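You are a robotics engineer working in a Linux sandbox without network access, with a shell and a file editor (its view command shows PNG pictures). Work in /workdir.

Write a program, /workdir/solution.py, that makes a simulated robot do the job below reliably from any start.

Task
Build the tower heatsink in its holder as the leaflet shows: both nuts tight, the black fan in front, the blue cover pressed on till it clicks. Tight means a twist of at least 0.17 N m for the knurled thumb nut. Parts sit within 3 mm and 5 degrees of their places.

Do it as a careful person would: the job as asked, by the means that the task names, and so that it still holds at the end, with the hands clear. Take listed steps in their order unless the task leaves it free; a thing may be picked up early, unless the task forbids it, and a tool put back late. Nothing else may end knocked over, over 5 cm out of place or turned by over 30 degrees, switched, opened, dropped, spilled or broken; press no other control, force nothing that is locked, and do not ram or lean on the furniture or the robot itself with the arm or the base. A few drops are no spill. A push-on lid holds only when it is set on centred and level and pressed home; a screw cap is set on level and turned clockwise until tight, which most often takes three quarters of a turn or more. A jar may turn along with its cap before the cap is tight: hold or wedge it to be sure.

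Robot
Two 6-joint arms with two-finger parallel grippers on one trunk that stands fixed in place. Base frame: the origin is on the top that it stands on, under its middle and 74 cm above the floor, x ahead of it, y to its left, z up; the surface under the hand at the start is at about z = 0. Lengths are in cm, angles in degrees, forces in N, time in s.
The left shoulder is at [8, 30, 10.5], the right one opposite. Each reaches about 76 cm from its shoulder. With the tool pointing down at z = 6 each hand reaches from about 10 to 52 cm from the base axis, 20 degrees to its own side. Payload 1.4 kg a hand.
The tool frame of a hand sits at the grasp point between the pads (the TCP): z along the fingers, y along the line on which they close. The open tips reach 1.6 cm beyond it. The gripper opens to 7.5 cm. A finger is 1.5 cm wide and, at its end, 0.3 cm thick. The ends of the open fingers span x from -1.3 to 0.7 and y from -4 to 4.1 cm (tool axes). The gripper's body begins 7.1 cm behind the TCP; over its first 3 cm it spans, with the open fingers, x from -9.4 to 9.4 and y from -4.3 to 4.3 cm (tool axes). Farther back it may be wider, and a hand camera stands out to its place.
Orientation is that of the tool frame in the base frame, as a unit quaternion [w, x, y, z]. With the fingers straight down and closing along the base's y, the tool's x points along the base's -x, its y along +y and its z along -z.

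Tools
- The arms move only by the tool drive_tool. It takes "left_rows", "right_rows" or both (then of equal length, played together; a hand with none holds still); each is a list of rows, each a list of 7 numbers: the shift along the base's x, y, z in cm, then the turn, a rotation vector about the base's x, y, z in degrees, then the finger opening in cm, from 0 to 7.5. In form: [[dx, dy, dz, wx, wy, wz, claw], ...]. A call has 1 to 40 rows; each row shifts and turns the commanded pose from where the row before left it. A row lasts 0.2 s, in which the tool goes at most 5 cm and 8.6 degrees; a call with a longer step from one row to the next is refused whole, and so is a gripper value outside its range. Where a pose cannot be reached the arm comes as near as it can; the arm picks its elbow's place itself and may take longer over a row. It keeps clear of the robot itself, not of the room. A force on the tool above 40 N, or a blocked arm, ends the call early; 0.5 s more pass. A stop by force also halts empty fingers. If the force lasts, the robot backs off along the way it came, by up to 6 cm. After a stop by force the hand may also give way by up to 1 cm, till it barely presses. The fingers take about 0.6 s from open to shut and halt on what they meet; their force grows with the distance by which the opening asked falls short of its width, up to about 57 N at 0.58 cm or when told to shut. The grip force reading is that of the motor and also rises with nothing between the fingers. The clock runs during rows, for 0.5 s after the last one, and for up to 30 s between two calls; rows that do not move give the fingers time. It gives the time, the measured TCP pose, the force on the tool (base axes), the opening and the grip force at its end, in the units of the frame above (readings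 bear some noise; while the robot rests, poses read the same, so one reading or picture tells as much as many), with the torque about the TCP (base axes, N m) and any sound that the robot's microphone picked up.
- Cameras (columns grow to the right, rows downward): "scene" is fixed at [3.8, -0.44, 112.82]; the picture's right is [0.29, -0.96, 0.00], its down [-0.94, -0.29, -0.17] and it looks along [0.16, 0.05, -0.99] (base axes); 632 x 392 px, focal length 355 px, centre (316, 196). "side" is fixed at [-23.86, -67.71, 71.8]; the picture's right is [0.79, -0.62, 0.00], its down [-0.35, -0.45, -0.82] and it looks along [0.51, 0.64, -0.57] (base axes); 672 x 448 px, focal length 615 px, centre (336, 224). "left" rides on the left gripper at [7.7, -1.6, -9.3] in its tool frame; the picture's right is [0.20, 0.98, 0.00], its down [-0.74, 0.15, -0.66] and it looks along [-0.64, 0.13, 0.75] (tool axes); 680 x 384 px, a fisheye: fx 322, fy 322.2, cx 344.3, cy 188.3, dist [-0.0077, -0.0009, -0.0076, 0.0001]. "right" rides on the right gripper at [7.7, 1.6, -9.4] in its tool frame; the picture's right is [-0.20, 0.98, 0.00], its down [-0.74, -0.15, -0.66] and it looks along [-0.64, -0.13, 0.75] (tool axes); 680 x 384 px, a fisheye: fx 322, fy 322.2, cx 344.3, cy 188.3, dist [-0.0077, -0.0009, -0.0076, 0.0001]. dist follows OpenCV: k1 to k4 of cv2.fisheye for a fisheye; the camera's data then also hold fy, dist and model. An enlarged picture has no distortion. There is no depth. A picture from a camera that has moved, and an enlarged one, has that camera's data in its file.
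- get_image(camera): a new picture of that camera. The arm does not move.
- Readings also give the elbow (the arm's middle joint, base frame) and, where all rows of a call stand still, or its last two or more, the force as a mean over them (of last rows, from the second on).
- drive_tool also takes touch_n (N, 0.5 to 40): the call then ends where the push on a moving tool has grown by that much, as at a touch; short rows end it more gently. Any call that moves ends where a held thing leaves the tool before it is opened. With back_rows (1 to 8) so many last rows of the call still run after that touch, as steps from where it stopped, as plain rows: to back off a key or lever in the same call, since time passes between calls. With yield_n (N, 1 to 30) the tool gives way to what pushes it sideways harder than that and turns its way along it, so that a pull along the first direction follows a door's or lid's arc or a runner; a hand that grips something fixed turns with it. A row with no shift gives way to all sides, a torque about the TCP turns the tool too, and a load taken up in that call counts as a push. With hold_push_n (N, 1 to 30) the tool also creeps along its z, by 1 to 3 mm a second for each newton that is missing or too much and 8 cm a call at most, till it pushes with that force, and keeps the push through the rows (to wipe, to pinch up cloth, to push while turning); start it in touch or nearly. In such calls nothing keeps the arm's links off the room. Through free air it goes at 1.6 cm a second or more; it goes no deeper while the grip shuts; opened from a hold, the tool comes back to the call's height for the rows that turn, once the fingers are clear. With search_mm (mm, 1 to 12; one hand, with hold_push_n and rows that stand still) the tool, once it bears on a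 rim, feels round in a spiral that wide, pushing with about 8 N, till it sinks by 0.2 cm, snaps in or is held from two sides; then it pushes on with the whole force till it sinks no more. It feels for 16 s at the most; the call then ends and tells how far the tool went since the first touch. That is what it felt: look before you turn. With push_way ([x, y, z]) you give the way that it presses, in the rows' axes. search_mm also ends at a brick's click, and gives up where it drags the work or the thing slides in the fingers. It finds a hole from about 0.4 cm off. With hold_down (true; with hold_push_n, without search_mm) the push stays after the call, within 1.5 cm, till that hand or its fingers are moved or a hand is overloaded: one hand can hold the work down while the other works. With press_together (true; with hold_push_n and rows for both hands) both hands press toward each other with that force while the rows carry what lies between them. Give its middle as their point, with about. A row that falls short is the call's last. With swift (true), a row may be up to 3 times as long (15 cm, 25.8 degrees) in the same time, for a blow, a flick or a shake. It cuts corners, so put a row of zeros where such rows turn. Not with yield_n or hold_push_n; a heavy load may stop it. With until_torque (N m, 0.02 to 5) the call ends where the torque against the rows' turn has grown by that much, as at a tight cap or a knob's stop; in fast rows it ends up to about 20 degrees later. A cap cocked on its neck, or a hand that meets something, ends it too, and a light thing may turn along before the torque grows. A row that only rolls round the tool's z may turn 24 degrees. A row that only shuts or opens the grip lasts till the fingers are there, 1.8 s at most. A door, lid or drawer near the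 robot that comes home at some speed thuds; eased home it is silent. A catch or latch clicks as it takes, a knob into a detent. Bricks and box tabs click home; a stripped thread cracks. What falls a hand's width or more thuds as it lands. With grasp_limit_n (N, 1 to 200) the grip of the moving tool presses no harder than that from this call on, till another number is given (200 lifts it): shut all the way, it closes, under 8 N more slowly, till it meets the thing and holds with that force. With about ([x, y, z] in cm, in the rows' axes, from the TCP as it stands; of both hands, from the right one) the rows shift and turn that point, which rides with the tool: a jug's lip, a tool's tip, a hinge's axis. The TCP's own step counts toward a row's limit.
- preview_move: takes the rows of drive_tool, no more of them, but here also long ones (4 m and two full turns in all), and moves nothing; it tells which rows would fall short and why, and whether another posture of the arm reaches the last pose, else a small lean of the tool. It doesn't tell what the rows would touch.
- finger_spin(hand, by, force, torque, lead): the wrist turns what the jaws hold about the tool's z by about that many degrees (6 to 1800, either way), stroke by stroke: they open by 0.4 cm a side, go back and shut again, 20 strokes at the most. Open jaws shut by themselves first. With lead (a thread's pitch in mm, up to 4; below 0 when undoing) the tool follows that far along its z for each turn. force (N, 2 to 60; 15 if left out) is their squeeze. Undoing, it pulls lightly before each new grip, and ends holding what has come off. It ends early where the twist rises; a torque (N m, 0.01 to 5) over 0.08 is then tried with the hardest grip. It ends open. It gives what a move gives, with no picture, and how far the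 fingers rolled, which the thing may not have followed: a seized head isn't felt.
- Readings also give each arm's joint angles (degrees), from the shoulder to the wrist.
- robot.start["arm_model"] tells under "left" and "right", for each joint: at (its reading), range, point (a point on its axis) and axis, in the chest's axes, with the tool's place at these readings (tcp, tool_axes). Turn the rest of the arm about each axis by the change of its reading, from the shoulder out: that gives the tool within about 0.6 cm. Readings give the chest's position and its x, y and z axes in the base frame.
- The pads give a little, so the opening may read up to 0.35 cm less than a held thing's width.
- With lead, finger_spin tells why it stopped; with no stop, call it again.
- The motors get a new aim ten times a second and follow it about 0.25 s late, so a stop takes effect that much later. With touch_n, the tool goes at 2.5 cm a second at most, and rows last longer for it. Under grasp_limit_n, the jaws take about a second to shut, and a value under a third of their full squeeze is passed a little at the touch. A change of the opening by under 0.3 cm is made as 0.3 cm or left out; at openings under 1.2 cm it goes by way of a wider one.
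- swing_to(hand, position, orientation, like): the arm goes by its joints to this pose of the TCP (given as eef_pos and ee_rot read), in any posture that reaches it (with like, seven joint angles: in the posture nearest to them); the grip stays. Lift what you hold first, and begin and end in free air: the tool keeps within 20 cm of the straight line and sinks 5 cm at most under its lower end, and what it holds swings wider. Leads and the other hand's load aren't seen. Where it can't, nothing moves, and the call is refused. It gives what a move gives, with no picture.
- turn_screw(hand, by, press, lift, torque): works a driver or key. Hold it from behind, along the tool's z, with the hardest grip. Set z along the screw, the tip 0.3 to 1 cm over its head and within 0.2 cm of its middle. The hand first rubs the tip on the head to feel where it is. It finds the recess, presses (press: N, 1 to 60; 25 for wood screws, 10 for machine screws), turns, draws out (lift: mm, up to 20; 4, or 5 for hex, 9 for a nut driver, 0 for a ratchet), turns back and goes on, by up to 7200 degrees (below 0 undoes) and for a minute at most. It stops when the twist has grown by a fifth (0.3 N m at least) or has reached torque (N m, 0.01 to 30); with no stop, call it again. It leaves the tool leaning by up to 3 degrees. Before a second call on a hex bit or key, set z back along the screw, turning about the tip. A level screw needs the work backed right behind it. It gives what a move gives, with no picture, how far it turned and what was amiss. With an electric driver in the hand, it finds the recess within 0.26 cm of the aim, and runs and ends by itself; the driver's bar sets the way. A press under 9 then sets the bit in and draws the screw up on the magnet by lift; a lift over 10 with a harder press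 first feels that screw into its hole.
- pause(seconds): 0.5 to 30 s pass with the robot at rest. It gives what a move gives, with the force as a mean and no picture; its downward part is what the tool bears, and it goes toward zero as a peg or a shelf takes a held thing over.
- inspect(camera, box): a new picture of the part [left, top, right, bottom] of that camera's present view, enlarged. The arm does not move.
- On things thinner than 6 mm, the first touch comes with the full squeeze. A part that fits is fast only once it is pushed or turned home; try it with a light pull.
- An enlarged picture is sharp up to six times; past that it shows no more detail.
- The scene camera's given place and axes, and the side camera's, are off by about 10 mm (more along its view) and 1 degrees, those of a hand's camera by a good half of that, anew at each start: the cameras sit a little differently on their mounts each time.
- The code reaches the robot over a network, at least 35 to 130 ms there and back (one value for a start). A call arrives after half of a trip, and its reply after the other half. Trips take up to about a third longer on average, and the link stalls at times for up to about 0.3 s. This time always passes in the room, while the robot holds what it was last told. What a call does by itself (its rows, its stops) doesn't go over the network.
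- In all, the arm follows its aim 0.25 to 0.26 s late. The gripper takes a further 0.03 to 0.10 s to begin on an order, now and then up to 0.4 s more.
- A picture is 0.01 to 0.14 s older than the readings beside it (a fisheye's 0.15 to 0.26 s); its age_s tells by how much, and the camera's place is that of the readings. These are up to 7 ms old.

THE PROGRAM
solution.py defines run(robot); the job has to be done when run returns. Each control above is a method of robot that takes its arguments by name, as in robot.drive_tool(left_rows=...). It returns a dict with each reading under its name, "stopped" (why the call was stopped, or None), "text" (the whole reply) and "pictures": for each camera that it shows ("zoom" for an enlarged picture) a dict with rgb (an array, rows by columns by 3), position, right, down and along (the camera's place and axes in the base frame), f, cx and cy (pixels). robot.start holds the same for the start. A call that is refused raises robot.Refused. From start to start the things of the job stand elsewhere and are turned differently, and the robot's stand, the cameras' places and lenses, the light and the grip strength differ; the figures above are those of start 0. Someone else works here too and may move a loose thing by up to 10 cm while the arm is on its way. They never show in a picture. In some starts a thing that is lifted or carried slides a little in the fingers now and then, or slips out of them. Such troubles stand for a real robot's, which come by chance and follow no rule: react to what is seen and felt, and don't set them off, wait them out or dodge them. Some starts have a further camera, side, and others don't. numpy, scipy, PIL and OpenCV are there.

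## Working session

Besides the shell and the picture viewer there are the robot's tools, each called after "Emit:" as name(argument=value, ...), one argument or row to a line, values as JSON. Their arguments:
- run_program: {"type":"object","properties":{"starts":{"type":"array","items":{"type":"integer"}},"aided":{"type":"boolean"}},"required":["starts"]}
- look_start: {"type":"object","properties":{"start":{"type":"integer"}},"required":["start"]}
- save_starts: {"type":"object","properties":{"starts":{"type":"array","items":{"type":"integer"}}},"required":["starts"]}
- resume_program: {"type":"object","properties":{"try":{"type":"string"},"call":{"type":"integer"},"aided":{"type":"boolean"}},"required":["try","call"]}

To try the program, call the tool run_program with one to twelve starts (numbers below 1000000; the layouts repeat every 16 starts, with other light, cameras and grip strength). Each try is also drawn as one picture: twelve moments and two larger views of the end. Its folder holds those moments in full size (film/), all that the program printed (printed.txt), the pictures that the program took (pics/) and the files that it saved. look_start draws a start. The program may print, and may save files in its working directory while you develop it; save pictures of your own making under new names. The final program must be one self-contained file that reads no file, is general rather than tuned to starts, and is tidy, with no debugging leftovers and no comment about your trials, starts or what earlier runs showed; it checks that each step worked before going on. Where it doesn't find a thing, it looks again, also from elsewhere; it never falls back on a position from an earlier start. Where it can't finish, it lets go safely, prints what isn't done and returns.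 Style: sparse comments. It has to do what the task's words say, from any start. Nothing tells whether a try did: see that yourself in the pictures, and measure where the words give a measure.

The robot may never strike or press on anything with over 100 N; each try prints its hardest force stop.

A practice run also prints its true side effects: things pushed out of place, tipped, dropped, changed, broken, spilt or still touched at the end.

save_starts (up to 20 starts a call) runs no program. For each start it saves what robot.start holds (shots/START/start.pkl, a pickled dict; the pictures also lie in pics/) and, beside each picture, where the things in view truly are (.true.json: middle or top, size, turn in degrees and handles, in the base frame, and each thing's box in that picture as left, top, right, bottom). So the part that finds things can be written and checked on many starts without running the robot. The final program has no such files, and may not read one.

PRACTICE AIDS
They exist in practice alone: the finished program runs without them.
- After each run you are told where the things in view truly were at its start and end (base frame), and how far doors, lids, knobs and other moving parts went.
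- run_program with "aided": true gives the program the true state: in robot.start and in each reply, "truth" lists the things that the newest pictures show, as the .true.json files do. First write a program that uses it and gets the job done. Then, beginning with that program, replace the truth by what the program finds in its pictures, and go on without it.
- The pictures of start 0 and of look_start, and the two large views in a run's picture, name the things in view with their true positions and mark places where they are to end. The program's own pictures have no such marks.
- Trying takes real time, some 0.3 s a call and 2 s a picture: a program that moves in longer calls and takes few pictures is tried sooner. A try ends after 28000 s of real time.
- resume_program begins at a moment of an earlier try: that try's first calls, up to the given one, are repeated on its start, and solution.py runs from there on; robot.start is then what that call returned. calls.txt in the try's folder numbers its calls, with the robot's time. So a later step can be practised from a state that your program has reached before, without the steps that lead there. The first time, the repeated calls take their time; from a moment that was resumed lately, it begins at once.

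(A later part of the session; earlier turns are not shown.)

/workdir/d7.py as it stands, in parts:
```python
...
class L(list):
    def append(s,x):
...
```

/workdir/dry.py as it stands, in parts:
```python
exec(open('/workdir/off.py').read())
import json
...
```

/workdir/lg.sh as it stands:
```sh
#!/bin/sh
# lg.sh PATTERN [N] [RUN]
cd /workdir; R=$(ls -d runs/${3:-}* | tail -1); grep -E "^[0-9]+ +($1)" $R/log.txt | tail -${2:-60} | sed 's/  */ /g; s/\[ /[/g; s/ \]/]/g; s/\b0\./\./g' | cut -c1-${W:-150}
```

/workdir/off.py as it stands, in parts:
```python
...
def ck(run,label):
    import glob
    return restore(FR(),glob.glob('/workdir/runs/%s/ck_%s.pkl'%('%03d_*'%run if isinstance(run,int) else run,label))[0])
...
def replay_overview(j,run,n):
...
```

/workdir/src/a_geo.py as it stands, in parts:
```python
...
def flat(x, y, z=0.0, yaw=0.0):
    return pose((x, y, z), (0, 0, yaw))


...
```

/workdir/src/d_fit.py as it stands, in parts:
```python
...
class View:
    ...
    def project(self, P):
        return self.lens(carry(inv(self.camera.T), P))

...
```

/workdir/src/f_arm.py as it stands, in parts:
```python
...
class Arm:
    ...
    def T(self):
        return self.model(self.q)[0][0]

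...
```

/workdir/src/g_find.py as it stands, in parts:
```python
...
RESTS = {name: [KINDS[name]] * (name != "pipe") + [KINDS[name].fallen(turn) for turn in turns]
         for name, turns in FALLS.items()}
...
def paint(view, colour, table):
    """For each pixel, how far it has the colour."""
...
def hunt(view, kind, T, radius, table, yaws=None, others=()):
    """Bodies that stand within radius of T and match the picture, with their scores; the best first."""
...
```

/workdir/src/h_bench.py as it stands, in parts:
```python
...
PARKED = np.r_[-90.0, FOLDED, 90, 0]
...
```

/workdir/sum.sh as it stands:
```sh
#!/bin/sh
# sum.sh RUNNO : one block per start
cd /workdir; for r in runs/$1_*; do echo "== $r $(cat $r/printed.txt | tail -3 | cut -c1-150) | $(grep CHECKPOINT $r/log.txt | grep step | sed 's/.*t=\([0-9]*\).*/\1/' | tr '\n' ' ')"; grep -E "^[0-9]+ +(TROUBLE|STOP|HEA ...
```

Emit:
run_program(
  starts=[41,42,43,44,46,47],
)

```text
start 41: the program ran to its end; ended at 1486 s after 748 calls; force stops 0; side effects: none; picture: runs/055_start41/film.png
truly, at the start (base frame, cm): copper base block middle [27.1, 18.7, 1.6], turned 75.0 degrees; looped heat pipe middle [40.6, 18.5, 7.0], turned -90.0 degrees; looped heat pipe middle [44.4, 18.5, 7.0], turned -90.0 degrees; looped heat pipe middle [48.4, 18.5, 7.0], turned -90.0 degrees; clamp bar middle [15.1, -8.2, 0.9], turned 147.0 degrees; fin pack middle [19.9, -20.7, 1.0], turned -85.0 degrees; fin pack middle [21.7, -37.4, 1.0], turned -6.0 degrees; fin pack middle [30.2, -25.3, 1.0], turned 20.0 degrees; fin pack middle [33.2, -35.9, 1.0], turned -107.0 degrees; slide-on fan middle [48.4, -18.9, 4.2], turned -104.0 degrees; slide-on fan middle [44.7, -31.8, 4.2], turned -33.0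 degrees; knurled thumb nut middle [25.5, 1.0, 0.7], turned 124.0 degrees; knurled thumb nut middle [32.6, 1.4, 0.7], turned -85.0 degrees; top cover middle [46.5, 3.9, 0.7], turned -63.0 degrees; carton middle [48.0, 43.5, 4.5], turned 0.0 degrees; carton middle [48.0, -59.5, 4.5], turned 0.0 degrees
truly, at the end (base frame, cm): copper base block middle [37.0, -10.5, 2.4], turned 89.0 degrees; looped heat pipe middle [38.5, -10.5, 7.6], turned -90.0 degrees; looped heat pipe middle [37.0, -10.5, 7.6], turned -90.0 degrees; looped heat pipe middle [35.5, -10.5, 7.6], turned -90.0 degrees; clamp bar middle [37.0, -10.5, 3.1], turned 90.0 degrees; fin pack middle [37.0, -10.5, 7.8], turned -90.0 degrees; fin pack middle [37.0, -10.5, 11.8], turned -90.0 degrees; fin pack middle [37.0, -10.5, 5.8], turned 90.0 degrees; fin pack middle [37.0, -10.5, 9.8], turned -90.0 degrees; slide-on fan middle [33.6, -10.5, 8.9], turned -90.0 degrees; slide-on fan middle [40.3, -10.5, 8.9], turned 90.0 degrees; knurled thumb nut middle [41.2, -10.5, 3.7], turned 119.0 degrees; knurled thumb nut middle [32.8, -10.4, 3.7], turned -101.0 degrees; top cover middle [37.0, -10.5, 13.5], turned -90.0 degrees; carton middle [48.0, -59.5, 4.5], turned 0.0 degrees; carton middle [48.0, 43.5, 4.5], turned 0.0 degrees
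The heatsink is built.

start 42: the program ran to its end; ended at 906 s after 384 calls; force stops 0; side effects: none; picture: runs/055_start42/film.png
truly, at the start (base frame, cm): copper base block middle [22.4, -11.0, 1.6], turned -38.0 degrees; looped heat pipe middle [40.6, 18.5, 7.0], turned -90.0 degrees; looped heat pipe middle [44.4, 18.5, 7.0], turned -90.0 degrees; looped heat pipe middle [48.4, 18.5, 7.0], turned -90.0 degrees; clamp bar middle [13.3, 0.4, 0.9], turned -178.0 degrees; fin pack middle [20.4, -24.6, 1.0], turned 170.0 degrees; fin pack middle [23.8, -35.3, 1.0], turned -1.0 degrees; fin pack middle [55.1, -37.8, 1.0], turned 106.0 degrees; fin pack middle [36.2, -43.7, 1.0], turned -71.0 degrees; slide-on fan middle [42.8, -25.7, 4.2], turned 176.0 degrees; slide-on fan middle [46.6, -37.7, 4.2], turned -108.0 degrees; knurled thumb nut middle [20.4, -0.1, 0.7], turned -86.0 degrees; knurled thumb nut middle [40.6, 2.3, 0.7], turned 70.0 degrees; top cover middle [48.3, -1.9, 0.7], turned -78.0 degrees; carton middle [48.0, 43.5, 4.5], turned 0.0 degrees; tower heatsink leaflet middle [62.6, -9.0, 13.3], turned -90.0 degrees
truly, at the end (base frame, cm): copper base block middle [37.0, -10.5, 2.4], turned -91.0 degrees; looped heat pipe middle [38.5, -10.5, 7.6], turned -90.0 degrees; looped heat pipe middle [37.0, -10.5, 7.6], turned -90.0 degrees; looped heat pipe middle [35.5, -10.5, 7.6], turned -90.0 degrees; clamp bar middle [37.1, -10.5, 3.1], turned 89.0 degrees; fin pack middle [20.4, -24.6, 1.0], turned 170.0 degrees; fin pack middle [23.8, -35.3, 1.0], turned -1.0 degrees; fin pack middle [55.1, -37.8, 1.0], turned 106.0 degrees; fin pack middle [36.2, -43.7, 1.0], turned -71.0 degrees; slide-on fan middle [42.8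, -25.7, 4.2], turned 176.0 degrees; slide-on fan middle [46.6, -37.7, 4.2], turned -108.0 degrees; knurled thumb nut middle [19.2, -7.8, 1.0], turned 156.0 degrees; knurled thumb nut middle [32.8, -10.4, 3.7], turned 67.0 degrees; top cover middle [48.3, -1.9, 0.7], turned -78.0 degrees; carton middle [48.0, -59.5, 4.5], turned 0.0 degrees; carton middle [48.0, 43.5, 4.5], turned 0.0 degrees
Stopped: no hand can take the nut. Not done: the back nut, the fin packs, the white fan, the black fan, the cover, pressing the cover on

start 43: the program ran to its end; ended at 1486 s after 718 calls; force stops 0; side effects: none; picture: runs/055_start43/film.png
truly, at the start (base frame, cm): copper base block middle [26.8, 19.5, 1.6], turned -121.0 degrees; looped heat pipe middle [40.6, 18.5, 7.0], turned -90.0 degrees; looped heat pipe middle [44.4, 18.5, 7.0], turned -90.0 degrees; looped heat pipe middle [48.4, 18.5, 7.0], turned -90.0 degrees; clamp bar middle [58.4, 25.6, 0.9], turned 130.0 degrees; fin pack middle [16.9, -27.7, 1.0], turned 17.0 degrees; fin pack middle [20.5, -6.6, 1.0], turned 42.0 degrees; fin pack middle [29.0, -24.7, 1.0], turned 92.0 degrees; fin pack middle [30.6, -39.0, 1.0], turned -97.0 degrees; slide-on fan middle [43.7, -24.0, 4.2], turned -88.0 degrees; slide-on fan middle [51.8, -36.5, 4.2], turned 3.0 degrees; knurled thumb nut middle [17.6, 1.2, 0.7], turned -97.0 degrees; knurled thumb nut middle [29.6, 3.2, 0.7], turned 108.0 degrees; top cover middle [42.1, 4.1, 0.7], turned -116.0 degrees; carton middle [48.0, 43.5, 4.5], turned 0.0 degrees; tower heatsink leaflet middle [61.2, -6.0, 13.3], turned -92.0 degrees
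truly, at the end (base frame, cm): copper base block middle [37.0, -10.5, 2.4], turned 90.0 degrees; looped heat pipe middle [38.5, -10.5, 7.6], turned -90.0 degrees; looped heat pipe middle [37.0, -10.5, 7.6], turned -90.0 degrees; looped heat pipe middle [35.5, -10.5, 7.6], turned -90.0 degrees; clamp bar middle [37.0, -10.5, 3.1], turned -90.0 degrees; fin pack middle [37.0, -10.5, 9.8], turned 90.0 degrees; fin pack middle [37.0, -10.5, 7.8], turned 90.0 degrees; fin pack middle [37.0, -10.5, 5.8], turned 90.0 degrees; fin pack middle [37.0, -10.5, 11.8], turned 90.0 degrees; slide-on fan middle [33.7, -10.5, 8.9], turned -90.0 degrees; slide-on fan middle [40.3, -10.6, 8.9], turned 90.0 degrees; knurled thumb nut middle [32.8, -10.5, 3.7], turned 122.0 degrees; top cover middle [37.0, -10.5, 13.5], turned -90.0 degrees; carton middle [48.0, -59.5, 4.5], turned 0.0 degrees; carton middle [48.0, 43.5, 4.5], turned 0.0 degrees
The heatsink is built.

start 44: the program ran to its end; ended at 1557 s after 778 calls; force stops 0; side effects: none; picture: runs/055_start44/film.png
truly, at the start (base frame, cm): copper base block middle [22.4, -8.2, 1.6], turned -16.0 degrees; looped heat pipe middle [40.6, 18.5, 7.0], turned -90.0 degrees; looped heat pipe middle [44.4, 18.5, 7.0], turned -90.0 degrees; looped heat pipe middle [48.4, 18.5, 7.0], turned -90.0 degrees; clamp bar middle [23.4, 13.6, 0.9], turned -64.0 degrees; fin pack middle [20.1, -21.6, 1.0], turned 2.0 degrees; fin pack middle [26.3, -41.6, 1.0], turned 58.0 degrees; fin pack middle [34.5, -24.6, 1.0], turned 163.0 degrees; fin pack middle [37.5, -35.2, 1.0], turned 45.0 degrees; slide-on fan middle [46.4, -23.9, 4.2], turned -92.0 degrees; slide-on fan middle [49.1, -43.9, 4.2], turned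 -70.0 degrees; knurled thumb nut middle [33.8, 9.8, 0.7], turned -94.0 degrees; knurled thumb nut middle [29.6, 2.9, 0.7], turned -101.0 degrees; top cover middle [43.8, 2.5, 0.7], turned -105.0 degrees; carton middle [48.0, 43.5, 4.5], turned 0.0 degrees; tower heatsink leaflet middle [60.7, -10.0, 13.3], turned -89.0 degrees
truly, at the end (base frame, cm): copper base block middle [37.0, -10.5, 2.4], turned -91.0 degrees; looped heat pipe middle [38.5, -10.5, 7.6], turned -90.0 degrees; looped heat pipe middle [37.0, -10.5, 7.6], turned -90.0 degrees; looped heat pipe middle [35.5, -10.5, 7.6], turned -90.0 degrees; clamp bar middle [37.1, -10.5, 3.1], turned -90.0 degrees; fin pack middle [37.0, -10.5, 7.8], turned 90.0 degrees; fin pack middle [37.0, -10.5, 11.8], turned 90.0 degrees; fin pack middle [37.0, -10.5, 5.8], turned -90.0 degrees; fin pack middle [37.0, -10.5, 9.8], turned 90.0 degrees; slide-on fan middle [33.6, -10.5, 8.9], turned -90.0 degrees; slide-on fan middle [40.3, -10.5, 8.9], turned 90.0 degrees; knurled thumb nut middle [41.2, -10.5, 3.7], turned 131.0 degrees; knurled thumb nut middle [32.8, -10.5, 3.7], turned -115.0 degrees; top cover middle [37.0, -10.5, 13.5], turned -90.0 degrees; carton middle [48.0, -59.5, 4.5], turned 0.0 degrees; carton middle [48.0, 43.5, 4.5], turned 0.0 degrees
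The heatsink is built.

start 46: the program ran to its end; ended at 1457 s after 713 calls; force stops 0; side effects: none; picture: runs/055_start46/film.png
truly, at the start (base frame, cm): copper base block middle [10.6, 10.9, 1.6], turned 82.0 degrees; looped heat pipe middle [35.6, 23.5, 7.0], turned -90.0 degrees; looped heat pipe middle [39.4, 23.5, 7.0], turned -90.0 degrees; looped heat pipe middle [43.4, 23.5, 7.0], turned -90.0 degrees; clamp bar middle [22.7, 29.9, 0.9], turned 95.0 degrees; fin pack middle [12.2, -2.3, 1.0], turned 16.0 degrees; fin pack middle [26.5, -38.0, 1.0], turned -55.0 degrees; fin pack middle [23.2, -22.2, 1.0], turned 150.0 degrees; fin pack middle [48.1, -31.7, 1.0], turned -26.0 degrees; slide-on fan middle [33.9, -23.3, 4.2], turned -112.0 degrees; slide-on fan middle [35.9, -35.9, 4.2], turned -81.0 degrees; knurled thumb nut middle [32.3, 13.4, 0.7], turned -128.0 degrees; knurled thumb nut middle [19.9, 11.1, 0.7], turned -101.0 degrees; top cover middle [39.6, 11.5, 0.7], turned -100.0 degrees; carton middle [43.0, 48.5, 4.5], turned 0.0 degrees; carton middle [43.0, -54.5, 4.5], turned 0.0 degrees
truly, at the end (base frame, cm): copper base block middle [32.0, -5.5, 2.4], turned 89.0 degrees; looped heat pipe middle [33.5, -5.5, 7.6], turned -90.0 degrees; looped heat pipe middle [32.0, -5.5, 7.6], turned -90.0 degrees; looped heat pipe middle [30.5, -5.5, 7.6], turned -90.0 degrees; clamp bar middle [31.9, -5.6, 3.1], turned 89.0 degrees; fin pack middle [32.0, -5.5, 7.8], turned 90.0 degrees; fin pack middle [32.0, -5.5, 11.8], turned 90.0 degrees; fin pack middle [32.0, -5.5, 5.8], turned -90.0 degrees; fin pack middle [32.0, -5.5, 9.8], turned 90.0 degrees; slide-on fan middle [28.6, -5.5, 8.9], turned -90.0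 degrees; slide-on fan middle [35.3, -5.5, 8.9], turned 90.0 degrees; knurled thumb nut middle [27.8, -5.5, 3.7], turned 79.0 degrees; knurled thumb nut middle [36.2, -5.6, 3.7], turned 85.0 degrees; top cover middle [32.0, -5.5, 13.5], turned -90.0 degrees; carton middle [43.0, 48.5, 4.5], turned 0.0 degrees; carton middle [43.0, -54.5, 4.5], turned 0.0 degrees
The heatsink is built.

start 47: the program ran to its end; ended at 1519 s after 730 calls; force stops 0; side effects: none; picture: runs/055_start47/film.png
truly, at the start (base frame, cm): copper base block middle [38.3, 28.8, 1.6], turned -60.0 degrees; looped heat pipe middle [40.6, 18.5, 7.0], turned -90.0 degrees; looped heat pipe middle [44.4, 18.5, 7.0], turned -90.0 degrees; looped heat pipe middle [48.4, 18.5, 7.0], turned -90.0 degrees; clamp bar middle [16.1, 20.9, 0.9], turned -132.0 degrees; fin pack middle [36.6, -32.7, 1.0], turned -115.0 degrees; fin pack middle [19.2, -12.7, 1.0], turned 123.0 degrees; fin pack middle [37.2, -44.4, 1.0], turned -62.0 degrees; fin pack middle [21.6, -28.4, 1.0], turned -75.0 degrees; slide-on fan middle [46.8, -23.1, 4.2], turned -109.0 degrees; slide-on fan middle [47.9, -37.9, 4.2], turned -10.0 degrees; knurled thumb nut middle [34.9, 13.0, 0.7], turned -118.0 degrees; knurled thumb nut middle [25.6, -4.3, 0.7], turned -18.0 degrees; top cover middle [43.1, 3.7, 0.7], turned -18.0 degrees; carton middle [48.0, 43.5, 4.5], turned 0.0 degrees; carton middle [48.0, -59.5, 4.5], turned 0.0 degrees
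truly, at the end (base frame, cm): copper base block middle [37.0, -10.5, 2.4], turned 89.0 degrees; looped heat pipe middle [38.5, -10.5, 7.6], turned -90.0 degrees; looped heat pipe middle [37.0, -10.5, 7.6], turned -90.0 degrees; looped heat pipe middle [35.5, -10.5, 7.6], turned -90.0 degrees; clamp bar middle [37.1, -10.4, 3.1], turned 89.0 degrees; fin pack middle [37.0, -10.5, 7.8], turned -90.0 degrees; fin pack middle [37.0, -10.5, 5.8], turned 90.0 degrees; fin pack middle [37.0, -10.5, 11.8], turned 90.0 degrees; fin pack middle [37.0, -10.5, 9.8], turned 90.0 degrees; slide-on fan middle [33.7, -10.5, 8.9], turned -90.0 degrees; slide-on fan middle [40.4, -10.5, 8.9], turned 90.0 degrees; knurled thumb nut middle [41.2, -10.6, 3.7], turned 85.0 degrees; knurled thumb nut middle [32.8, -10.4, 3.7], turned -25.0 degrees; top cover middle [37.0, -10.5, 13.5], turned 90.0 degrees
The heatsink is built.
```

```bash
cd /workdir; ./sum.sh 055; W=220 ./lg.sh "." 30 055_start42
```

```text
== runs/055_start41 The heatsink is built. | 82 136 181 220 265 365 705 1054 1098 1135 1173 1243 1313 1381 1461 1481 
705 SLID;722 SLID;746 HEARD snap;

== runs/055_start42 Stopped: no hand can take the nut. Not done: the back nut, the fin packs, the white fan, the black fan, the cover, pressing the cover on | 79 131 172 210 247 310 642 
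327 HEARD thud;327 STOP (right hand): the held thing left the tool; the commanded pos;327 TROUBLE the nut slipped out of the fingers;329 slipped at [ 24.83 -14.34 15.78];336 find nut ((.56), ([31.34, -9.83]));340 find nut ((.56), ([ 31.47, -11.62]));344 find nut;352 find nut;354 find nut;356 find nut ((.56), ([ 32.3 , -50.17]));360 find nut;362 find nut;364 find nut ((.72), ([20.1 , -6.58]));368 find nut;371 find nut;373 find nut;375 find nut;377 find nut;379 find nut;383 TROUBLE no hand can take the nut;383 TROUBLE no hand can take the nut;383 TROUBLE no hand can take the nut;383 TROUBLE no hand can take the nut;383 TROUBLE no hand can take the nut;383 TROUBLE no hand can take the nut;383 TROUBLE no hand can take the nut;383 GAVE UP no hand can take the nut;

== runs/055_start43 The heatsink is built. | 85 134 183 234 271 374 690 1002 1044 1089 1171 1223 1301 1368 1461 1480 
716 HEARD snap;

== runs/055_start44 The heatsink is built. | 84 170 219 261 316 401 751 1086 1135 1186 1229 1270 1377 1445 1535 1552 
81 SLID;655 SLID;751 SLID;776 HEARD snap;

== runs/055_start46 The heatsink is built. | 77 147 194 240 280 378 704 1007 1061 1114 1181 1224 1288 1353 1432 1452 
607 SLID;688 SLID;711 HEARD snap;

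== runs/055_start47 The heatsink is built. | 75 156 202 247 286 368 669 1129 1171 1209 1263 1308 1375 1443 1497 1514 
349 STOP (left hand): the held thing left the tool; the commanded pose;349 TROUBLE the nut slipped out of the fingers;351 slipped at [29.9 4.42 2.93];358 find nut ((.54), ([29.95, -8.37]));362 find nut ((.53), ([ 13.2, -62.6]));367 find nut ((.50), ([ 29.99, -12.33]));379 find nut ((.82), ([32.3 , 8.63]));633 SLID;728 HEARD snap;

336 find nut (np.float64(.5691025511859005), array([31.34, -9.83]))
340 examine nut 1:.45 1:.44 1:.35 1:.32 1:.31 1:.30 1:.30 1:.29
340 find nut (np.float64(.5630768767051665), array([31.47, -11.62]))
344 examine nut 1:.53 1:.53 1:.53 1:.50 1:.47 2:.33 2:.33 2:.33
344 find nut
352 find nut
354 find nut
356 find nut (np.float64(.5611197524226371), array([32.3 , -50.17]))
360 examine nut 1:.22 1:.18 1:.17 1:.17 1:.15 1:.15 0:.15 1:.14
360 find nut
362 find nut
364 find nut (np.float64(.7280149709706956), array([20.1 , -6.58]))
368 examine nut 1:.50 1:.50 1:.47 1:.47 1:.45 1:.45 0:.43 1:.43
368 find nut
371 find nut
373 find nut
375 find nut
377 find nut
379 find nut
379 relay nut right .05 0 [23.55 -2.73 1.35] [21.05 36.45 115.62] True 0 0
380 goal 2.19
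383 study nut .42 .55 [.22 -.03 -. . . 5.72]
383 TROUBLE no hand can take the nut
383 TROUBLE no hand can take the nut
383 TROUBLE no hand can take the nut
383 TROUBLE no hand can take the nut
383 TROUBLE no hand can take the nut
383 TROUBLE no hand can take the nut
383 TROUBLE no hand can take the nut
383 GAVE UP no hand can take the nut
```

```bash
cd /workdir; ls runs/055_start42 | tr '\n' ' ' | cut -c1-3000; cat vw.py; cat off.py; cat src/g_find.py
```

```text
calls.txt ck_held1.pkl ck_held2.pkl ck_held3.pkl ck_held4.pkl ck_held5.pkl ck_held6.pkl ck_held7.pkl ck_step00.pkl ck_step01.pkl ck_step02.pkl ck_step03.pkl ck_step04.pkl ck_step05.pkl ck_step06.pkl dbg film film.png log.txt moves.txt pics printed.txt solution.py 
import sys,glob,cv2,numpy as np
R=sorted(glob.glob('/workdir/runs/*'))[-1]
args=sys.argv[1:]
if args[0].startswith("r="): R=sorted(glob.glob("/workdir/runs/%s*"%args.pop(0)[2:]))[0]
W=1300
if args[0].startswith('w='): W=int(args.pop(0)[2:])
ims=[cv2.imread(sorted(glob.glob(R+'/dbg/*'+a+'*jpg') or glob.glob(R+'/pics/*'+a+'*png') or glob.glob(R+'/'+a))[0]) for a in args]
rows=[];row=[]
for i in ims:
    if row and sum(k.shape[1] for k in row)+i.shape[1]>1400: rows.append(row); row=[]
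    row.append(i)
rows.append(row)
rows=[np.hstack([np.pad(i,((0,max(k.shape[0] for k in r)-i.shape[0]),(0,0),(0,0))) for i in r]) for r in rows]
w=max(r.shape[1] for r in rows); o=np.vstack([np.pad(r,((0,0),(0,w-r.shape[1]),(0,0))) for r in rows])
k=min(1,W/w); cv2.imwrite('/workdir/v/a.png',cv2.resize(o,None,fx=k,fy=k,interpolation=cv2.INTER_AREA))
exec(open("/workdir/vt.py").read())
import os
os.makedirs('/tmp/off',exist_ok=True); _d=os.getcwd(); os.chdir('/tmp/off'); exec(open('/workdir/dev/base.py').read()); os.chdir(_d)
class FR:
    start=None; Refused=Exception
def note(*a): print(*['%.2f'%x if isinstance(x,(float,np.floating)) else x for x in a])
G=builtins.G; G['note']=note
def ck(run,label):
    import glob
    return restore(FR(),glob.glob('/workdir/runs/%s/ck_%s.pkl'%('%03d_*'%run if isinstance(run,int) else run,label))[0])
def why(a,q,opening=None):
    P,r=a.balls(np.atleast_2d(q),opening); out=[]
    for b in a.obstacles():
        d=b.shape.distance(carry(inv(b.T),P[0]),r+3)-r
        if d.min()<3: out.append((getattr(b,'name','wall'),round(d.min(),2),int(d.argmin())-len(r),P[0][d.argmin()],r[d.argmin()]))
    return out
def shp(n): return SHAPES[n] if isinstance(n,str) else make_fingers(n)
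def dump(path):
    d=pickle.load(open(path,'rb')); cam=Body(None,d['cam'],spread((.5,.5,.5,2,2,2))); vs=[]
    for p,sc in d['views']:
        v=View(dict(p,rgb=cv2.imdecode(p['rgb'],1)),cam); v.screens=[(shp(n),T) for n,T in sc]; vs.append(v)
    def B(n,T): b=Body(shp(n),T); b.name=n; return b
    d['views']=vs; d['bodies']=[B(*x) for x in d['bodies']]; d['others']=[B(*x) for x in d['others']]; return d
def pfit(make,p,free,cases,reach=(6,4,3,2.5,2.5),sig=.3):
    """cases: (views, body, others, mover); make(p)->Shape"""
    p=dict(p); p0=dict(p)
    for r in reach:
        S=make(p); D={k:make({**p,k:p[k]+.004}) for k in free}
        H=np.eye(len(free))/sig**2; g=np.array([(p0[k]-p[k])/sig**2 for k in free]); sc=[]
        for views,body,others,mover in cases:
            body.shape=S; fit(views,[body],r*.02,others); sc.append(agreement(views,body,others))
            Js=[];ws=[];ms=[]
            for v in views:
                t=Trace(v,body,others)
                if len(t.P)<8: continue
                t.search(r); m,w=t.match(r*.5); sl=t.slopes(); eye=carry(inv(body.T),v.camera.T[:3,3]); cols=[]
                for k in free:
                    P=D[k].edges(eye)[0]
                    if len(P)!=len(S.edges(eye)[0]): print('count',k); cols.append(0*m); continue
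                    d=(P[t.index]-t.P)/.004; d[norm(d)>5]=0; cols.append((sl*(d@body.T[:3,:3].T)).sum(1))
                Js.append(np.c_[np.array(cols).T,sl,np.radians(np.cross(t.world-body.T[:3,3],sl))]); ws.append(w*t.weight/r**2); ms.append(m)
            if not Js: continue
            J,w,m=np.vstack(Js),np.concatenate(ws),np.concatenate(ms); A=(J.T*w)@J; b=J.T@(w*m); n=len(free)
            K=A[:n,n:]@np.linalg.inv(A[n:,n:]+np.linalg.inv(spread((.5,.5,.5,2,2,2)))); H+=A[:n,:n]-K@A[n:,:n]; g+=b[:n]-K@b[n:]
        for k,s in zip(free,np.linalg.solve(H,g)): p[k]+=float(s)
    print('agree',np.round(sc,2)); print({k:'%.3f+-%.3f'%(p[k],s) for k,s in zip(free,np.sqrt(np.diag(np.linalg.inv(H))))}); return p
def replay_overview(j,run,n):
    import json
    from PIL import Image
    def pic(n):
        f=glob.glob('/workdir/runs/%s/pics/%03d_*.png'%(run,n))[0]; d=json.load(open(f[:-3]+'json')); d['rgb']=np.array(Image.open(f).convert('RGB')); return d
    it=iter(range(n,n+9))
    class Rb:
        def get_image(s,**k): return dict(pictures=dict(scene=pic(next(it))))
        def inspect(s,**k): return dict(pictures=dict(zoom=pic(next(it))))
    j.robot=Rb(); return j.overview()

# ---------------------------------------------------------------- finding things

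# Colours as (log red/green, log blue/green).
HUES = dict(grey=(-0.03, 0), yellow=(0, -0.5), brown=(0.24, -0.35), copper=(0.5, -0.45), blue=(-0.5, 0.6))
ALIKE = ({"blue"}, {"black"}, {"grey", "white"}, {"copper", "brass"})


class Kind:
    """How a thing looks: its shape, its colour, points that show this colour, and the turn after which it repeats."""

    def __init__(self, shape, colour, patch, period, count=1, least=0.5):
        self.shape, self.colour, self.count, self.least = SHAPES[shape], colour, count, least
        self.lay(np.eye(4), patch.reshape(-1, 3), period)

    def lay(self, rest, patch, period):
        self.rest, self.patch, self.period = rest, patch, period
        self.yaws = np.arange(0, period, 8) if period > 0 else np.arange(period, 1 - period, 3)
        self.doubt = ON_TABLE if len(self.yaws) > 1 else spread((3, 3, 0, 0, 0, 0.4))
        corners = carry(rest, self.shape.corners)
        low, high = corners.min(0) - 0.5, corners.max(0) + 0.5
        ring = lattice((low[0], high[0]), (low[1], high[1]), (0, carry(rest, patch)[:, 2].max()), 7)
        ring = carry(inv(rest), ring[((ring == low) | (ring == high))[:, :2].any(1)])
        self.ring = ring[self.shape.distance(ring, 9) < 1.5]

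    def fallen(self, turn):
        other, corners = copy.copy(self), carry(pose(turn=turn), self.shape.corners)
        shift = -np.r_[(corners.min(0) + corners.max(0))[:2] / 2, corners[:, 2].min()]
        other.lay(pose(shift, turn), self.patch - 0.4 * Z, 360)
        return other


FAN_BODY = lattice((-1.5, 0.4), (-3.5, 3.5), (0.5, 7.5), 4)
KINDS = {
    "holder": Kind("holder", "yellow", lattice((-5.5, 7), (-6.5, 6.5), PLATE, 7), -12),
    "leaflet": Kind("leaflet", "white", lattice(0, (-20, 20), (1, 18), 8) @ [X, Y, (0.5, 0, 1)], -6, least=0.35),
    "carton": Kind("carton", "gold", lattice((-16, 16), (-8, 8), 9, 7), -3, 2, least=0.15),
    "rack": Kind("rack", "black", lattice((-5.6, 5.6), (-4.7, 4.7), RACK_PLATE, 7), -12, least=0.3),
    "cover": Kind("cover", "blue", lattice((-2, 2), (-3.2, 3.2), 1.4), 180),
    "base": Kind("base", "copper", lattice((-2.3, 2.3), (-1.4, 1.4), 1.0), 180),
    "nut": Kind("nut", "brass", lattice((-0.6, 0.6), (-0.6, 0.6), NUT_H, 4), 1, 2),
    "pack": Kind("pack", "grey", lattice((-2.2, 2.2), (-3.6, 3.6), PACK_H, 6), 180, 4),
    "bar": Kind("bar", "grey", lattice((-4.8, 4.8), (-1, 1), 0.9, 6), 180),
    "black fan": Kind("fan", "black", FAN_BODY, 360, least=0.42),
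    "white fan": Kind("fan", "white", FAN_BODY, 360),
    "pipe": Kind("pipe", "copper", lattice(0, 0, (4.5, 11), 12)[:, None] + [LEG_Y * Y, -LEG_Y * Y], 0, 0),
}
ON_SIDE, ON_BACK, ON_FRONT, ON_HEAD = (90, 0, 0), (0, 90, 0), (0, -90, 0), (180, 0, 0)
FALLS = {"base": (ON_SIDE, (129, 0, 0)), "pipe": (ON_BACK,), "bar": (ON_SIDE, ON_HEAD), "nut": (ON_SIDE, ON_HEAD),
         "pack": (ON_SIDE, ON_BACK), "cover": (ON_SIDE, ON_BACK, ON_HEAD),
         "black fan": (ON_FRONT, ON_BACK, ON_HEAD), "white fan": (ON_FRONT, ON_BACK, ON_HEAD)}
# The ways in which a part can rest on the table; the further back, the more it takes to stand it up.
RESTS = {name: [KINDS[name]] * (name != "pipe") + [KINDS[name].fallen(turn) for turn in turns]
         for name, turns in FALLS.items()}


def chroma(rgb):
    logs = np.log(cv2.GaussianBlur(rgb.astype(np.float32), (0, 0), 1) + 10)
    return logs[..., ::2] - logs[..., 1:2]


def table_hue(view):
    values = view.sample(chroma(view.rgb), view.project(lattice((10, 45), (-35, 35), 0, 60)))
    counts, a, b = np.histogram2d(*values.T, 30, [(-2, 1), (-2, 1)])
    i, j = np.unravel_index(counts.argmax(), counts.shape)
    return np.median(values[norm(values - (a[i], b[j])) < 0.25], 0)


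def paint(view, colour, table):
    """For each pixel, how far it has the colour."""
    if not view.paints:
        hue = chroma(view.rgb)
        nearest = norm(hue[:, :, None] - np.float32([table, *HUES.values()])).argmin(2)
        maps = {name: nearest == k for k, name in enumerate(("table", *HUES))}
        green = view.rgb[..., 1]
        level = np.median(green[maps["table"]]) if maps["table"].mean() > 0.03 else 130
        maps["black"] = (maps["grey"] | (green < 0.22 * level)) & (green < 0.55 * level)
        maps["white"] = maps["grey"] & (green > 0.6 * level)
        maps["copper"] |= maps["brown"] | (view.rgb.min(2) > 215) & (green > 245)
        maps["gold"] = maps["yellow"] | maps["copper"]
        maps["brass"] = maps["copper"] + maps["yellow"] * np.clip(-0.8 - 2.5 * hue[..., 1], 0.3, 1)
        view.paints = {name: np.minimum(m, view.rgb.any(2)).astype(np.float32) for name, m in maps.items()}
    return view.paints[colour]


def from_above(views, low, high, grain=0.11):
    """Joins views from one camera into one that looks straight down on a part of the table."""
    eye = views[0].camera.T[:3, 3]
    x, y = np.meshgrid(*(np.arange(b - grain / 2, a, -grain) for a, b in zip(low, high)), indexing="ij")
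    rgb, best = np.zeros(x.shape + (3,), np.float32), np.zeros(x.shape)
    for view in views:
        u = view.project(np.dstack([x, y, 0 * x]))
        inside, colours = view.inside(u, 1), view.sample(view.rgb, u).astype(np.float32)
        shared = inside & (best > 0)
        if shared.sum() > 500:
            colours *= np.median((rgb[shared] + 1) / (colours[shared] + 1), 0)
        merit = inside * (np.minimum(u, view.size - u).min(-1) + 1) * view.f[0] ** 4
        rgb[merit > best] = colours[merit > best]
        best = np.maximum(best, merit)
    cy, cx = (np.array(high) - eye[:2]) / grain
    return View(dict(rgb=np.clip(rgb, 0, 255).astype(np.uint8), position=eye, right=-Y, down=-X, along=-Z,
                     f=eye[2] / grain, cx=cx, cy=cy))


def showing(view, P, others):
    """Which of these points the view shows."""
    eye, seen = view.camera.T[:3, 3], view.inside(view.project(P))
    for shape, T in view.covers(others):
        seen &= ~shape.hides(carry(inv(T), eye), carry(inv(T), P))
    return seen


def likeness(view, kind, T, shifts, table, blur=1, others=()):
    """How well colour and edges match a thing at pose T, for each shift."""
    body, colours = Body(kind.shape, T), paint(view, kind.colour, table)
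    trace = Trace(view, body, others)
    patch, ring = carry(T, kind.patch), carry(T, kind.ring)
    eye = carry(inv(T), view.camera.T[:3, 3])
    ring = ring[showing(view, ring, others) & ~kind.shape.hides(eye, eye + 1.5 * (kind.ring - eye), 0.15)]
    patch = patch[showing(view, patch, others)]
    if min(len(trace.P), len(patch), len(ring)) < 6:
        return np.zeros(len(shifts)), np.zeros(len(shifts))
    inner, outer = (view.sample(colours, view.project(P + shifts[:, None])).mean(1) for P in (patch, ring))
    some = slice(None, None, len(trace.P) // 120 + 1)
    c = view.contrast(view.project(trace.world[some] + shifts[:, None]), trace.normal[some], blur)
    return inner - outer, (c ** 2 / (c ** 2 + 20 ** 2)) @ trace.weight[some] / trace.weight[some].sum()


def disc(radius, step):
    span = np.arange(-(radius // step), radius // step + 1) * step
    return np.array([(a, b, 0) for a in span for b in span if a * a + b * b <= radius ** 2])


def hunt(view, kind, T, radius, table, yaws=None, others=()):
    """Bodies that stand within radius of T and match the picture, with their scores; the best first."""
    middle = (T @ inv(kind.rest))[:3, 3]
    pixels = view.pixels(middle)
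    step = max(2.5 / pixels, radius / 11)
    shifts, blur = disc(radius, step), int(np.clip(0.5 * step * pixels, 1, 6))
    yaws = kind.yaws if yaws is None else np.array(yaws)
    poses = [swivelled(T, middle, yaw * Z) for yaw in yaws]
    scores = np.array([sum(likeness(view, kind, turned, shifts, table, blur, others)) for turned in poses])
    found, best = [], scores.max()
    while len(found) < 4 and scores.max() > max(0.5, best - 0.25):
        k, i = np.unravel_index(scores.argmax(), scores.shape)
        scores[np.ix_(abs(wrap(yaws - yaws[k], max(kind.period, 180))) < 20, norm(shifts - shifts[i]) < 1 + step)] = 0
        found.append(Body(kind.shape, pose(shifts[i]) @ poses[k], kind.doubt))
    doubt, view.camera.doubt = view.camera.doubt, None
    for body in found:
        fit([view], [body], 1.5 * step + 0.15, others)
        body.kind = kind
        body.score = rating([view], body, table, others)
    view.camera.doubt = doubt
    return sorted(found, key=lambda b: -b.score)


def rating(views, body, table, others):
    colour = np.mean([likeness(view, body.kind, body.T, np.zeros((1, 3)), table, 1, others)[0][0] for view in views])
    return np.sqrt(max(colour, 0) * agreement(views, body, others))


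def search(view, kinds, low, high, table, known=(), count=1, beneath=()):
    """The best matches of a thing between two corners of the table; of the known things it may lie on those beneath."""
    kind, rivals = kinds[0], [b for b in known if b not in beneath]
    middle, size = carry(kind.rest, kind.patch.mean(0)), np.sort(np.ptp(kind.patch, axis=0))[1:]
    x, y = np.meshgrid(*(np.arange(a, b, 0.3) for a, b in zip(low, high)), indexing="ij")
    P = np.dstack([x, y, 0 * x + middle[2]])
    colours = view.sample(paint(view, kind.colour, table), view.project(P))
    eye = view.camera.T[:3, 3]
    for shape, T in view.covers(rivals):
        rays = eye + 1.3 * (P[colours > 0] - eye)
        colours[colours > 0] *= ~shape.hides(carry(inv(T), eye), carry(inv(T), rays), 0.3)
    core, rim = (cv2.GaussianBlur(colours, (0, 0), k * np.sqrt(size.prod())) for k in (0.85, 2.5))
    heat, found, radius = core - rim, [], 0.35 * size.max() + 1.2
    for _ in range(count + 9):
        at = np.unravel_index(heat.argmax(), heat.shape)
        if heat[at] < (0.1 if kind.count else 0.04) or sum(b.score > kind.least + 0.15 for b in found) >= count:
            break
        heat[np.hypot(x - x[at], y - y[at]) < radius] = 0
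        T = flat(x[at], y[at])
        T[2, 3] = PLATE * any(b.gaps(carry(T, [[0.4 * Z]]), np.zeros(1)) < 0 for b in beneath)
        found += [b for k in kinds for b in hunt(view, k, T @ k.rest, radius, table, others=known)[:1]
                  if showing(view, carry(b.T, k.patch), known).mean() > 0.45]
        found.sort(key=lambda b: -b.score)
        found = [b for k, b in enumerate(found) if not any(overlap(b, c) for c in [*found[:k], *rivals])]
    return [b for b in found[:count] if b.score > kind.least]


def sweep(view, kind, low, high, table):
    """The best match, if any, of a large thing that stands between two corners of the table."""
    found = [b for x, y in tiles(low, high, 15) for b in hunt(view, kind, flat(x, y), 11, table)]
    return sorted((b for b in found if b.score > kind.least), key=lambda b: -b.score)[:1]


def overlap(a, b):
    return any((p.shape.distance(carry(inv(p.T) @ q.T, 0.8 * q.shape.skin + [0, 0, 0.05]), 1) < 0).any()
               for p, q in ((a, b), (b, a)))
```

```bash
cd /workdir; ls runs/055_start42/dbg | tail -22 | tr '\n' ' '; ls runs/055_start42/pics | tail -42 | tr '\n' ' '; python3 vw.py r=055_start42 0368_examine 0383_study
```

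```text
0202_fix.jpg 0202_fix.pkl 0202_grip.jpg 0202_grip.pkl 0316_seated.jpg 0316_seated.pkl 0319_study.jpg 0319_study.pkl 0321_study.jpg 0321_study.pkl 0326_grip.jpg 0326_grip.pkl 0340_examine.jpg 0340_examine.pkl 0344_examine.jpg 0344_examine.pkl 0360_examine.jpg 0360_examine.pkl 0368_examine.jpg 0368_examine.pkl 0383_study.jpg 0383_study.pkl 393_scene.json 393_scene.png 394_zoom.json 394_zoom.png 395_zoom.json 395_zoom.png 396_zoom.json 396_zoom.png 397_zoom.json 397_zoom.png 398_zoom.json 398_zoom.png 399_zoom.json 399_zoom.png 401_right.json 401_right.png 403_right.json 403_right.png 405_right.json 405_right.png 408_right.json 408_right.png 410_right.json 410_right.png 412_right.json 412_right.png 414_right.json 414_right.png 416_right.json 416_right.png 420_left.json 420_left.png 422_left.json 422_left.png 424_left.json 424_left.png 426_left.json 426_left.png 428_left.json 428_left.png 433_right.json 433_right.png 
```

View /workdir/v/a.png

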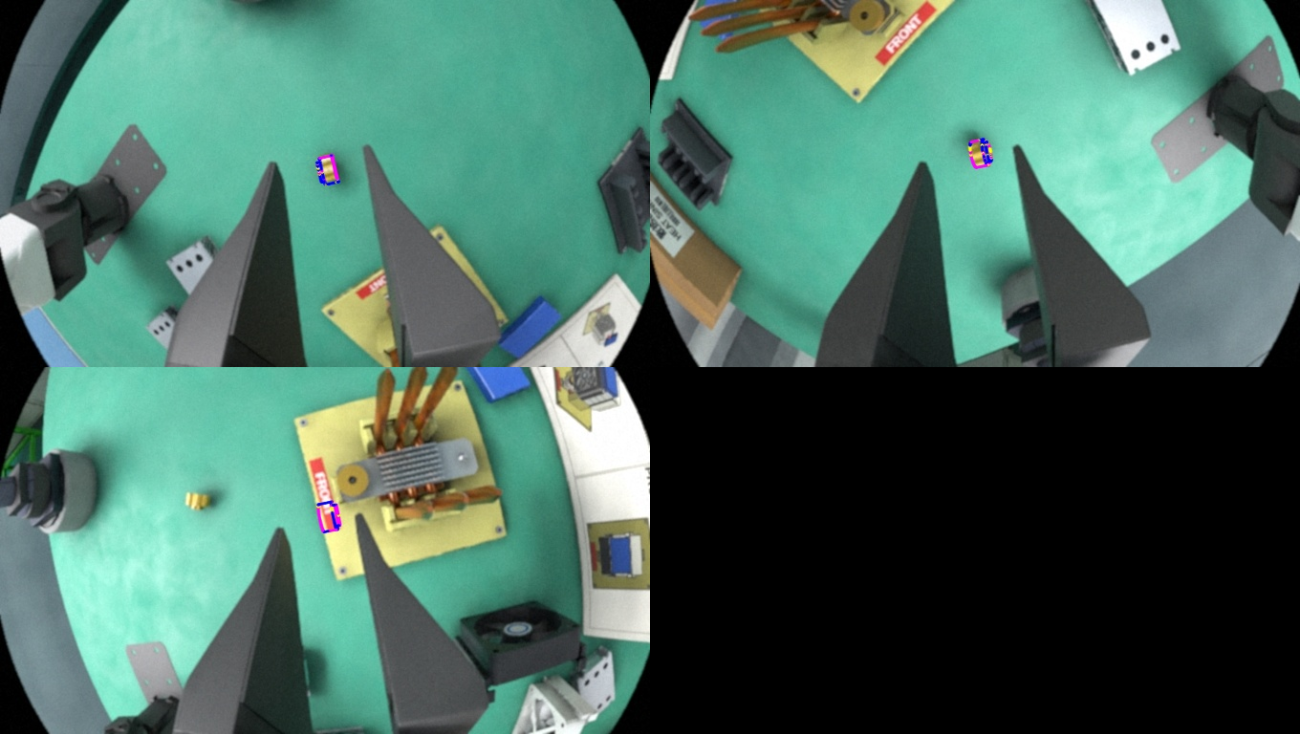

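```bash
cd /workdir; cat runs/055_start42/calls.txt | sed -n 325,370p | cut -c1-110; ls runs/055_start42/pics | grep -E "scene.png" | tr '\n' ' '; cat vt.py | head -30; grep -n "NUT_R\|def make_nut" -A0 src/c_parts.py; grep -n "def make_nut" -A12 src/c_parts.py;  grep -n "def make_holder" -A22 src/c_parts.py
```

```text
325 659.5 s drive_tool
326 659.6 s get_image
327 664.2 s drive_tool
328 665.4 s drive_tool
329 666.9 s drive_tool
330 667.0 s get_image
331 667.0 s inspect
332 667.1 s inspect
333 667.2 s inspect
334 667.2 s inspect
335 667.3 s inspect
336 667.4 s inspect
337 687.2 s drive_tool
338 687.3 s get_image
339 691.2 s drive_tool
340 691.2 s get_image
341 714.0 s drive_tool
342 714.1 s get_image
343 719.8 s drive_tool
344 719.9 s get_image
345 744.4 s drive_tool
346 744.4 s get_image
347 744.5 s inspect
348 744.5 s inspect
349 744.6 s inspect
350 744.7 s inspect
351 744.7 s inspect
352 744.8 s inspect
353 763.5 s drive_tool
354 763.5 s get_image
355 774.0 s drive_tool
356 774.1 s get_image
357 781.7 s drive_tool
358 781.8 s get_image
359 787.9 s drive_tool
360 788.0 s get_image
361 796.4 s drive_tool
362 796.5 s get_image
363 809.2 s drive_tool
364 809.3 s get_image
365 814.0 s drive_tool
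366 814.1 s get_image
367 820.2 s drive_tool
368 820.3 s get_image
369 844.0 s drive_tool
370 848.1 s drive_tool
000_scene.png 007_scene.png 376_scene.png 393_scene.png import glob,sys,time
from tools import *
for f in sorted(glob.glob('/workdir/src/[a-y]_*.py')): exec(compile(open(f).read(),f,'exec'))
np.set_printoptions(precision=2,suppress=True,linewidth=200)
exec(open('/workdir/dev/draw.py').read())
class Fake:
    def __init__(s,st): s.start=load(st)
7:PACK_H, NUT_H, NUT_R, STUD_H, FAN_X = 2.0, 1.25, 1.08, 3.1, 3.34
--
73:def make_nut():
--
75:    s.rod((0, 0, 0.25), (0, 0, NUT_H), NUT_R, ends=(True, True))
73:def make_nut():
74-    s = Shape(0.08)
75-    s.rod((0, 0, 0.25), (0, 0, NUT_H), NUT_R, ends=(True, True))
76-    s.rod((0, 0, 0), (0, 0, 0.25), 0.8, ends=(True, False))
77-    s.circle((0, 0, NUT_H), 0.28, weight=2)
78-    return s.done()
79-
80-
81-def make_pack():
82-    s = Shape(0.15)
83-    s.box((-2.6, 2.6), (-3.85, 3.85), (0, PACK_H), weight=0)
84-    end = [(2.6, 4.2), (2.14, 4.2), (2.14, 3.85), (1.66, 3.85), (1.66, 4.2)]
85-    end = [(-x, y) for x, y in end] + end[::-1]
11:def make_holder():
12-    s = Shape()
13-    s.box((-7.5, 7.5), (-7, 7), (0.1, PLATE), (0.12, 0.12))
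14-    s.outline([(-7.2, -3, PLATE), (-6.1, -3, PLATE), (-6.1, 3, PLATE), (-7.2, 3, PLATE)], weight=1.5)
15-    bevel = (0.23, 0.23)
16-    for i in SIDES:
17-        for j in SIDES:
18-            s.circle((i * 6.8, j * 6.3, PLATE + 0.17), 0.335)
19-            for a, b in ((0.42, 1.08), (1.92, 2.575)):
20-                s.box((j * a, j * b), (i * 2.195, i * 3.34), (PLATE, COMB_TOP), bevel, weight=0.5)
21-        s.box((-2.575, 2.575), (i * 3.34, i * 4), (PLATE, COMB_TOP), bevel, weight=0.5)
22-        s.box((i * 5.23, i * 5.79), (-1.1, 1.1), (PLATE, 1.37), (0.21, 0.21), weight=0.5)
23-        s.box((-2, 2), (i * 1.835, i * 2.4), (PLATE, 1.2), (0.21, 0.21), weight=0.3)
24-    return s.done()
25-
26-
27-def make_rack():
28-    s = Shape()
29-    s.box((-6, 6), (-5.1, 5.1), (0, RACK_PLATE), (0.12, 0.12))
30-    for i in SIDES:
31-        for j in SIDES:
32-            s.circle((i * 5.3, j * 4.4, RACK_PLATE + 0.17), 0.335, weight=2)
33-            for x in (-RACK_PITCH, 0, RACK_PITCH):
```

```bash
cd /workdir; cat > e1.py <<'E'
exec(open('/workdir/off.py').read())
j=ck('055_start42','held7')
j.right.held=None
for a in j.arms: a.q=PARKED
ims=[]
for n in (376,393):
    v=replay_overview(j,'055_start42',n)
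    u=v.project(np.array([25,-8,0])).astype(int)
    crop=v.rgb[u[1]-170:u[1]+130,u[0]-150:u[0]+150]; p=paint(v,'brass',j.table)[u[1]-170:u[1]+130,u[0]-150:u[0]+150]
    ims.append(np.vstack([crop,np.repeat(p[...,None]*255,3,2).astype(np.uint8)]))
    known=j.things+j.built
    for k in RESTS['nut']:
        print(n,[(round(b.score,2),b.T[:2,3]) for b in hunt(v,k,flat(20.5,-6.5)@k.rest,2.5,j.table,others=known)])
cv2.imwrite('v/a.png',cv2.resize(np.hstack(ims)[...,::-1],None,fx=1.6,fy=1.6))
E
python3 e1.py
```

```text
376 [(np.float64(0.36), array([19.93, -7.07]))]
376 [(np.float64(0.46), array([20.19, -6.68])), (np.float64(0.46), array([19.54, -7.99])), (np.float64(0.42), array([19.3 , -7.78])), (np.float64(0.36), array([19.5 , -7.01]))]
376 [(np.float64(0.37), array([19.7 , -7.41])), (np.float64(0.37), array([19.7 , -7.41])), (np.float64(0.37), array([19.7 , -7.41])), (np.float64(0.37), array([19.7 , -7.41]))]
393 [(np.float64(0.35), array([19.92, -7.07]))]
393 [(np.float64(0.47), array([19.58, -8.01])), (np.float64(0.46), array([19.41, -7.95])), (np.float64(0.46), array([20.17, -6.68])), (np.float64(0.46), array([20.21, -6.7 ]))]
393 [(np.float64(0.37), array([19.7, -7.4])), (np.float64(0.37), array([19.7 , -7.41])), (np.float64(0.37), array([19.7, -7.4])), (np.float64(0.37), array([19.71, -7.4 ]))]
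```

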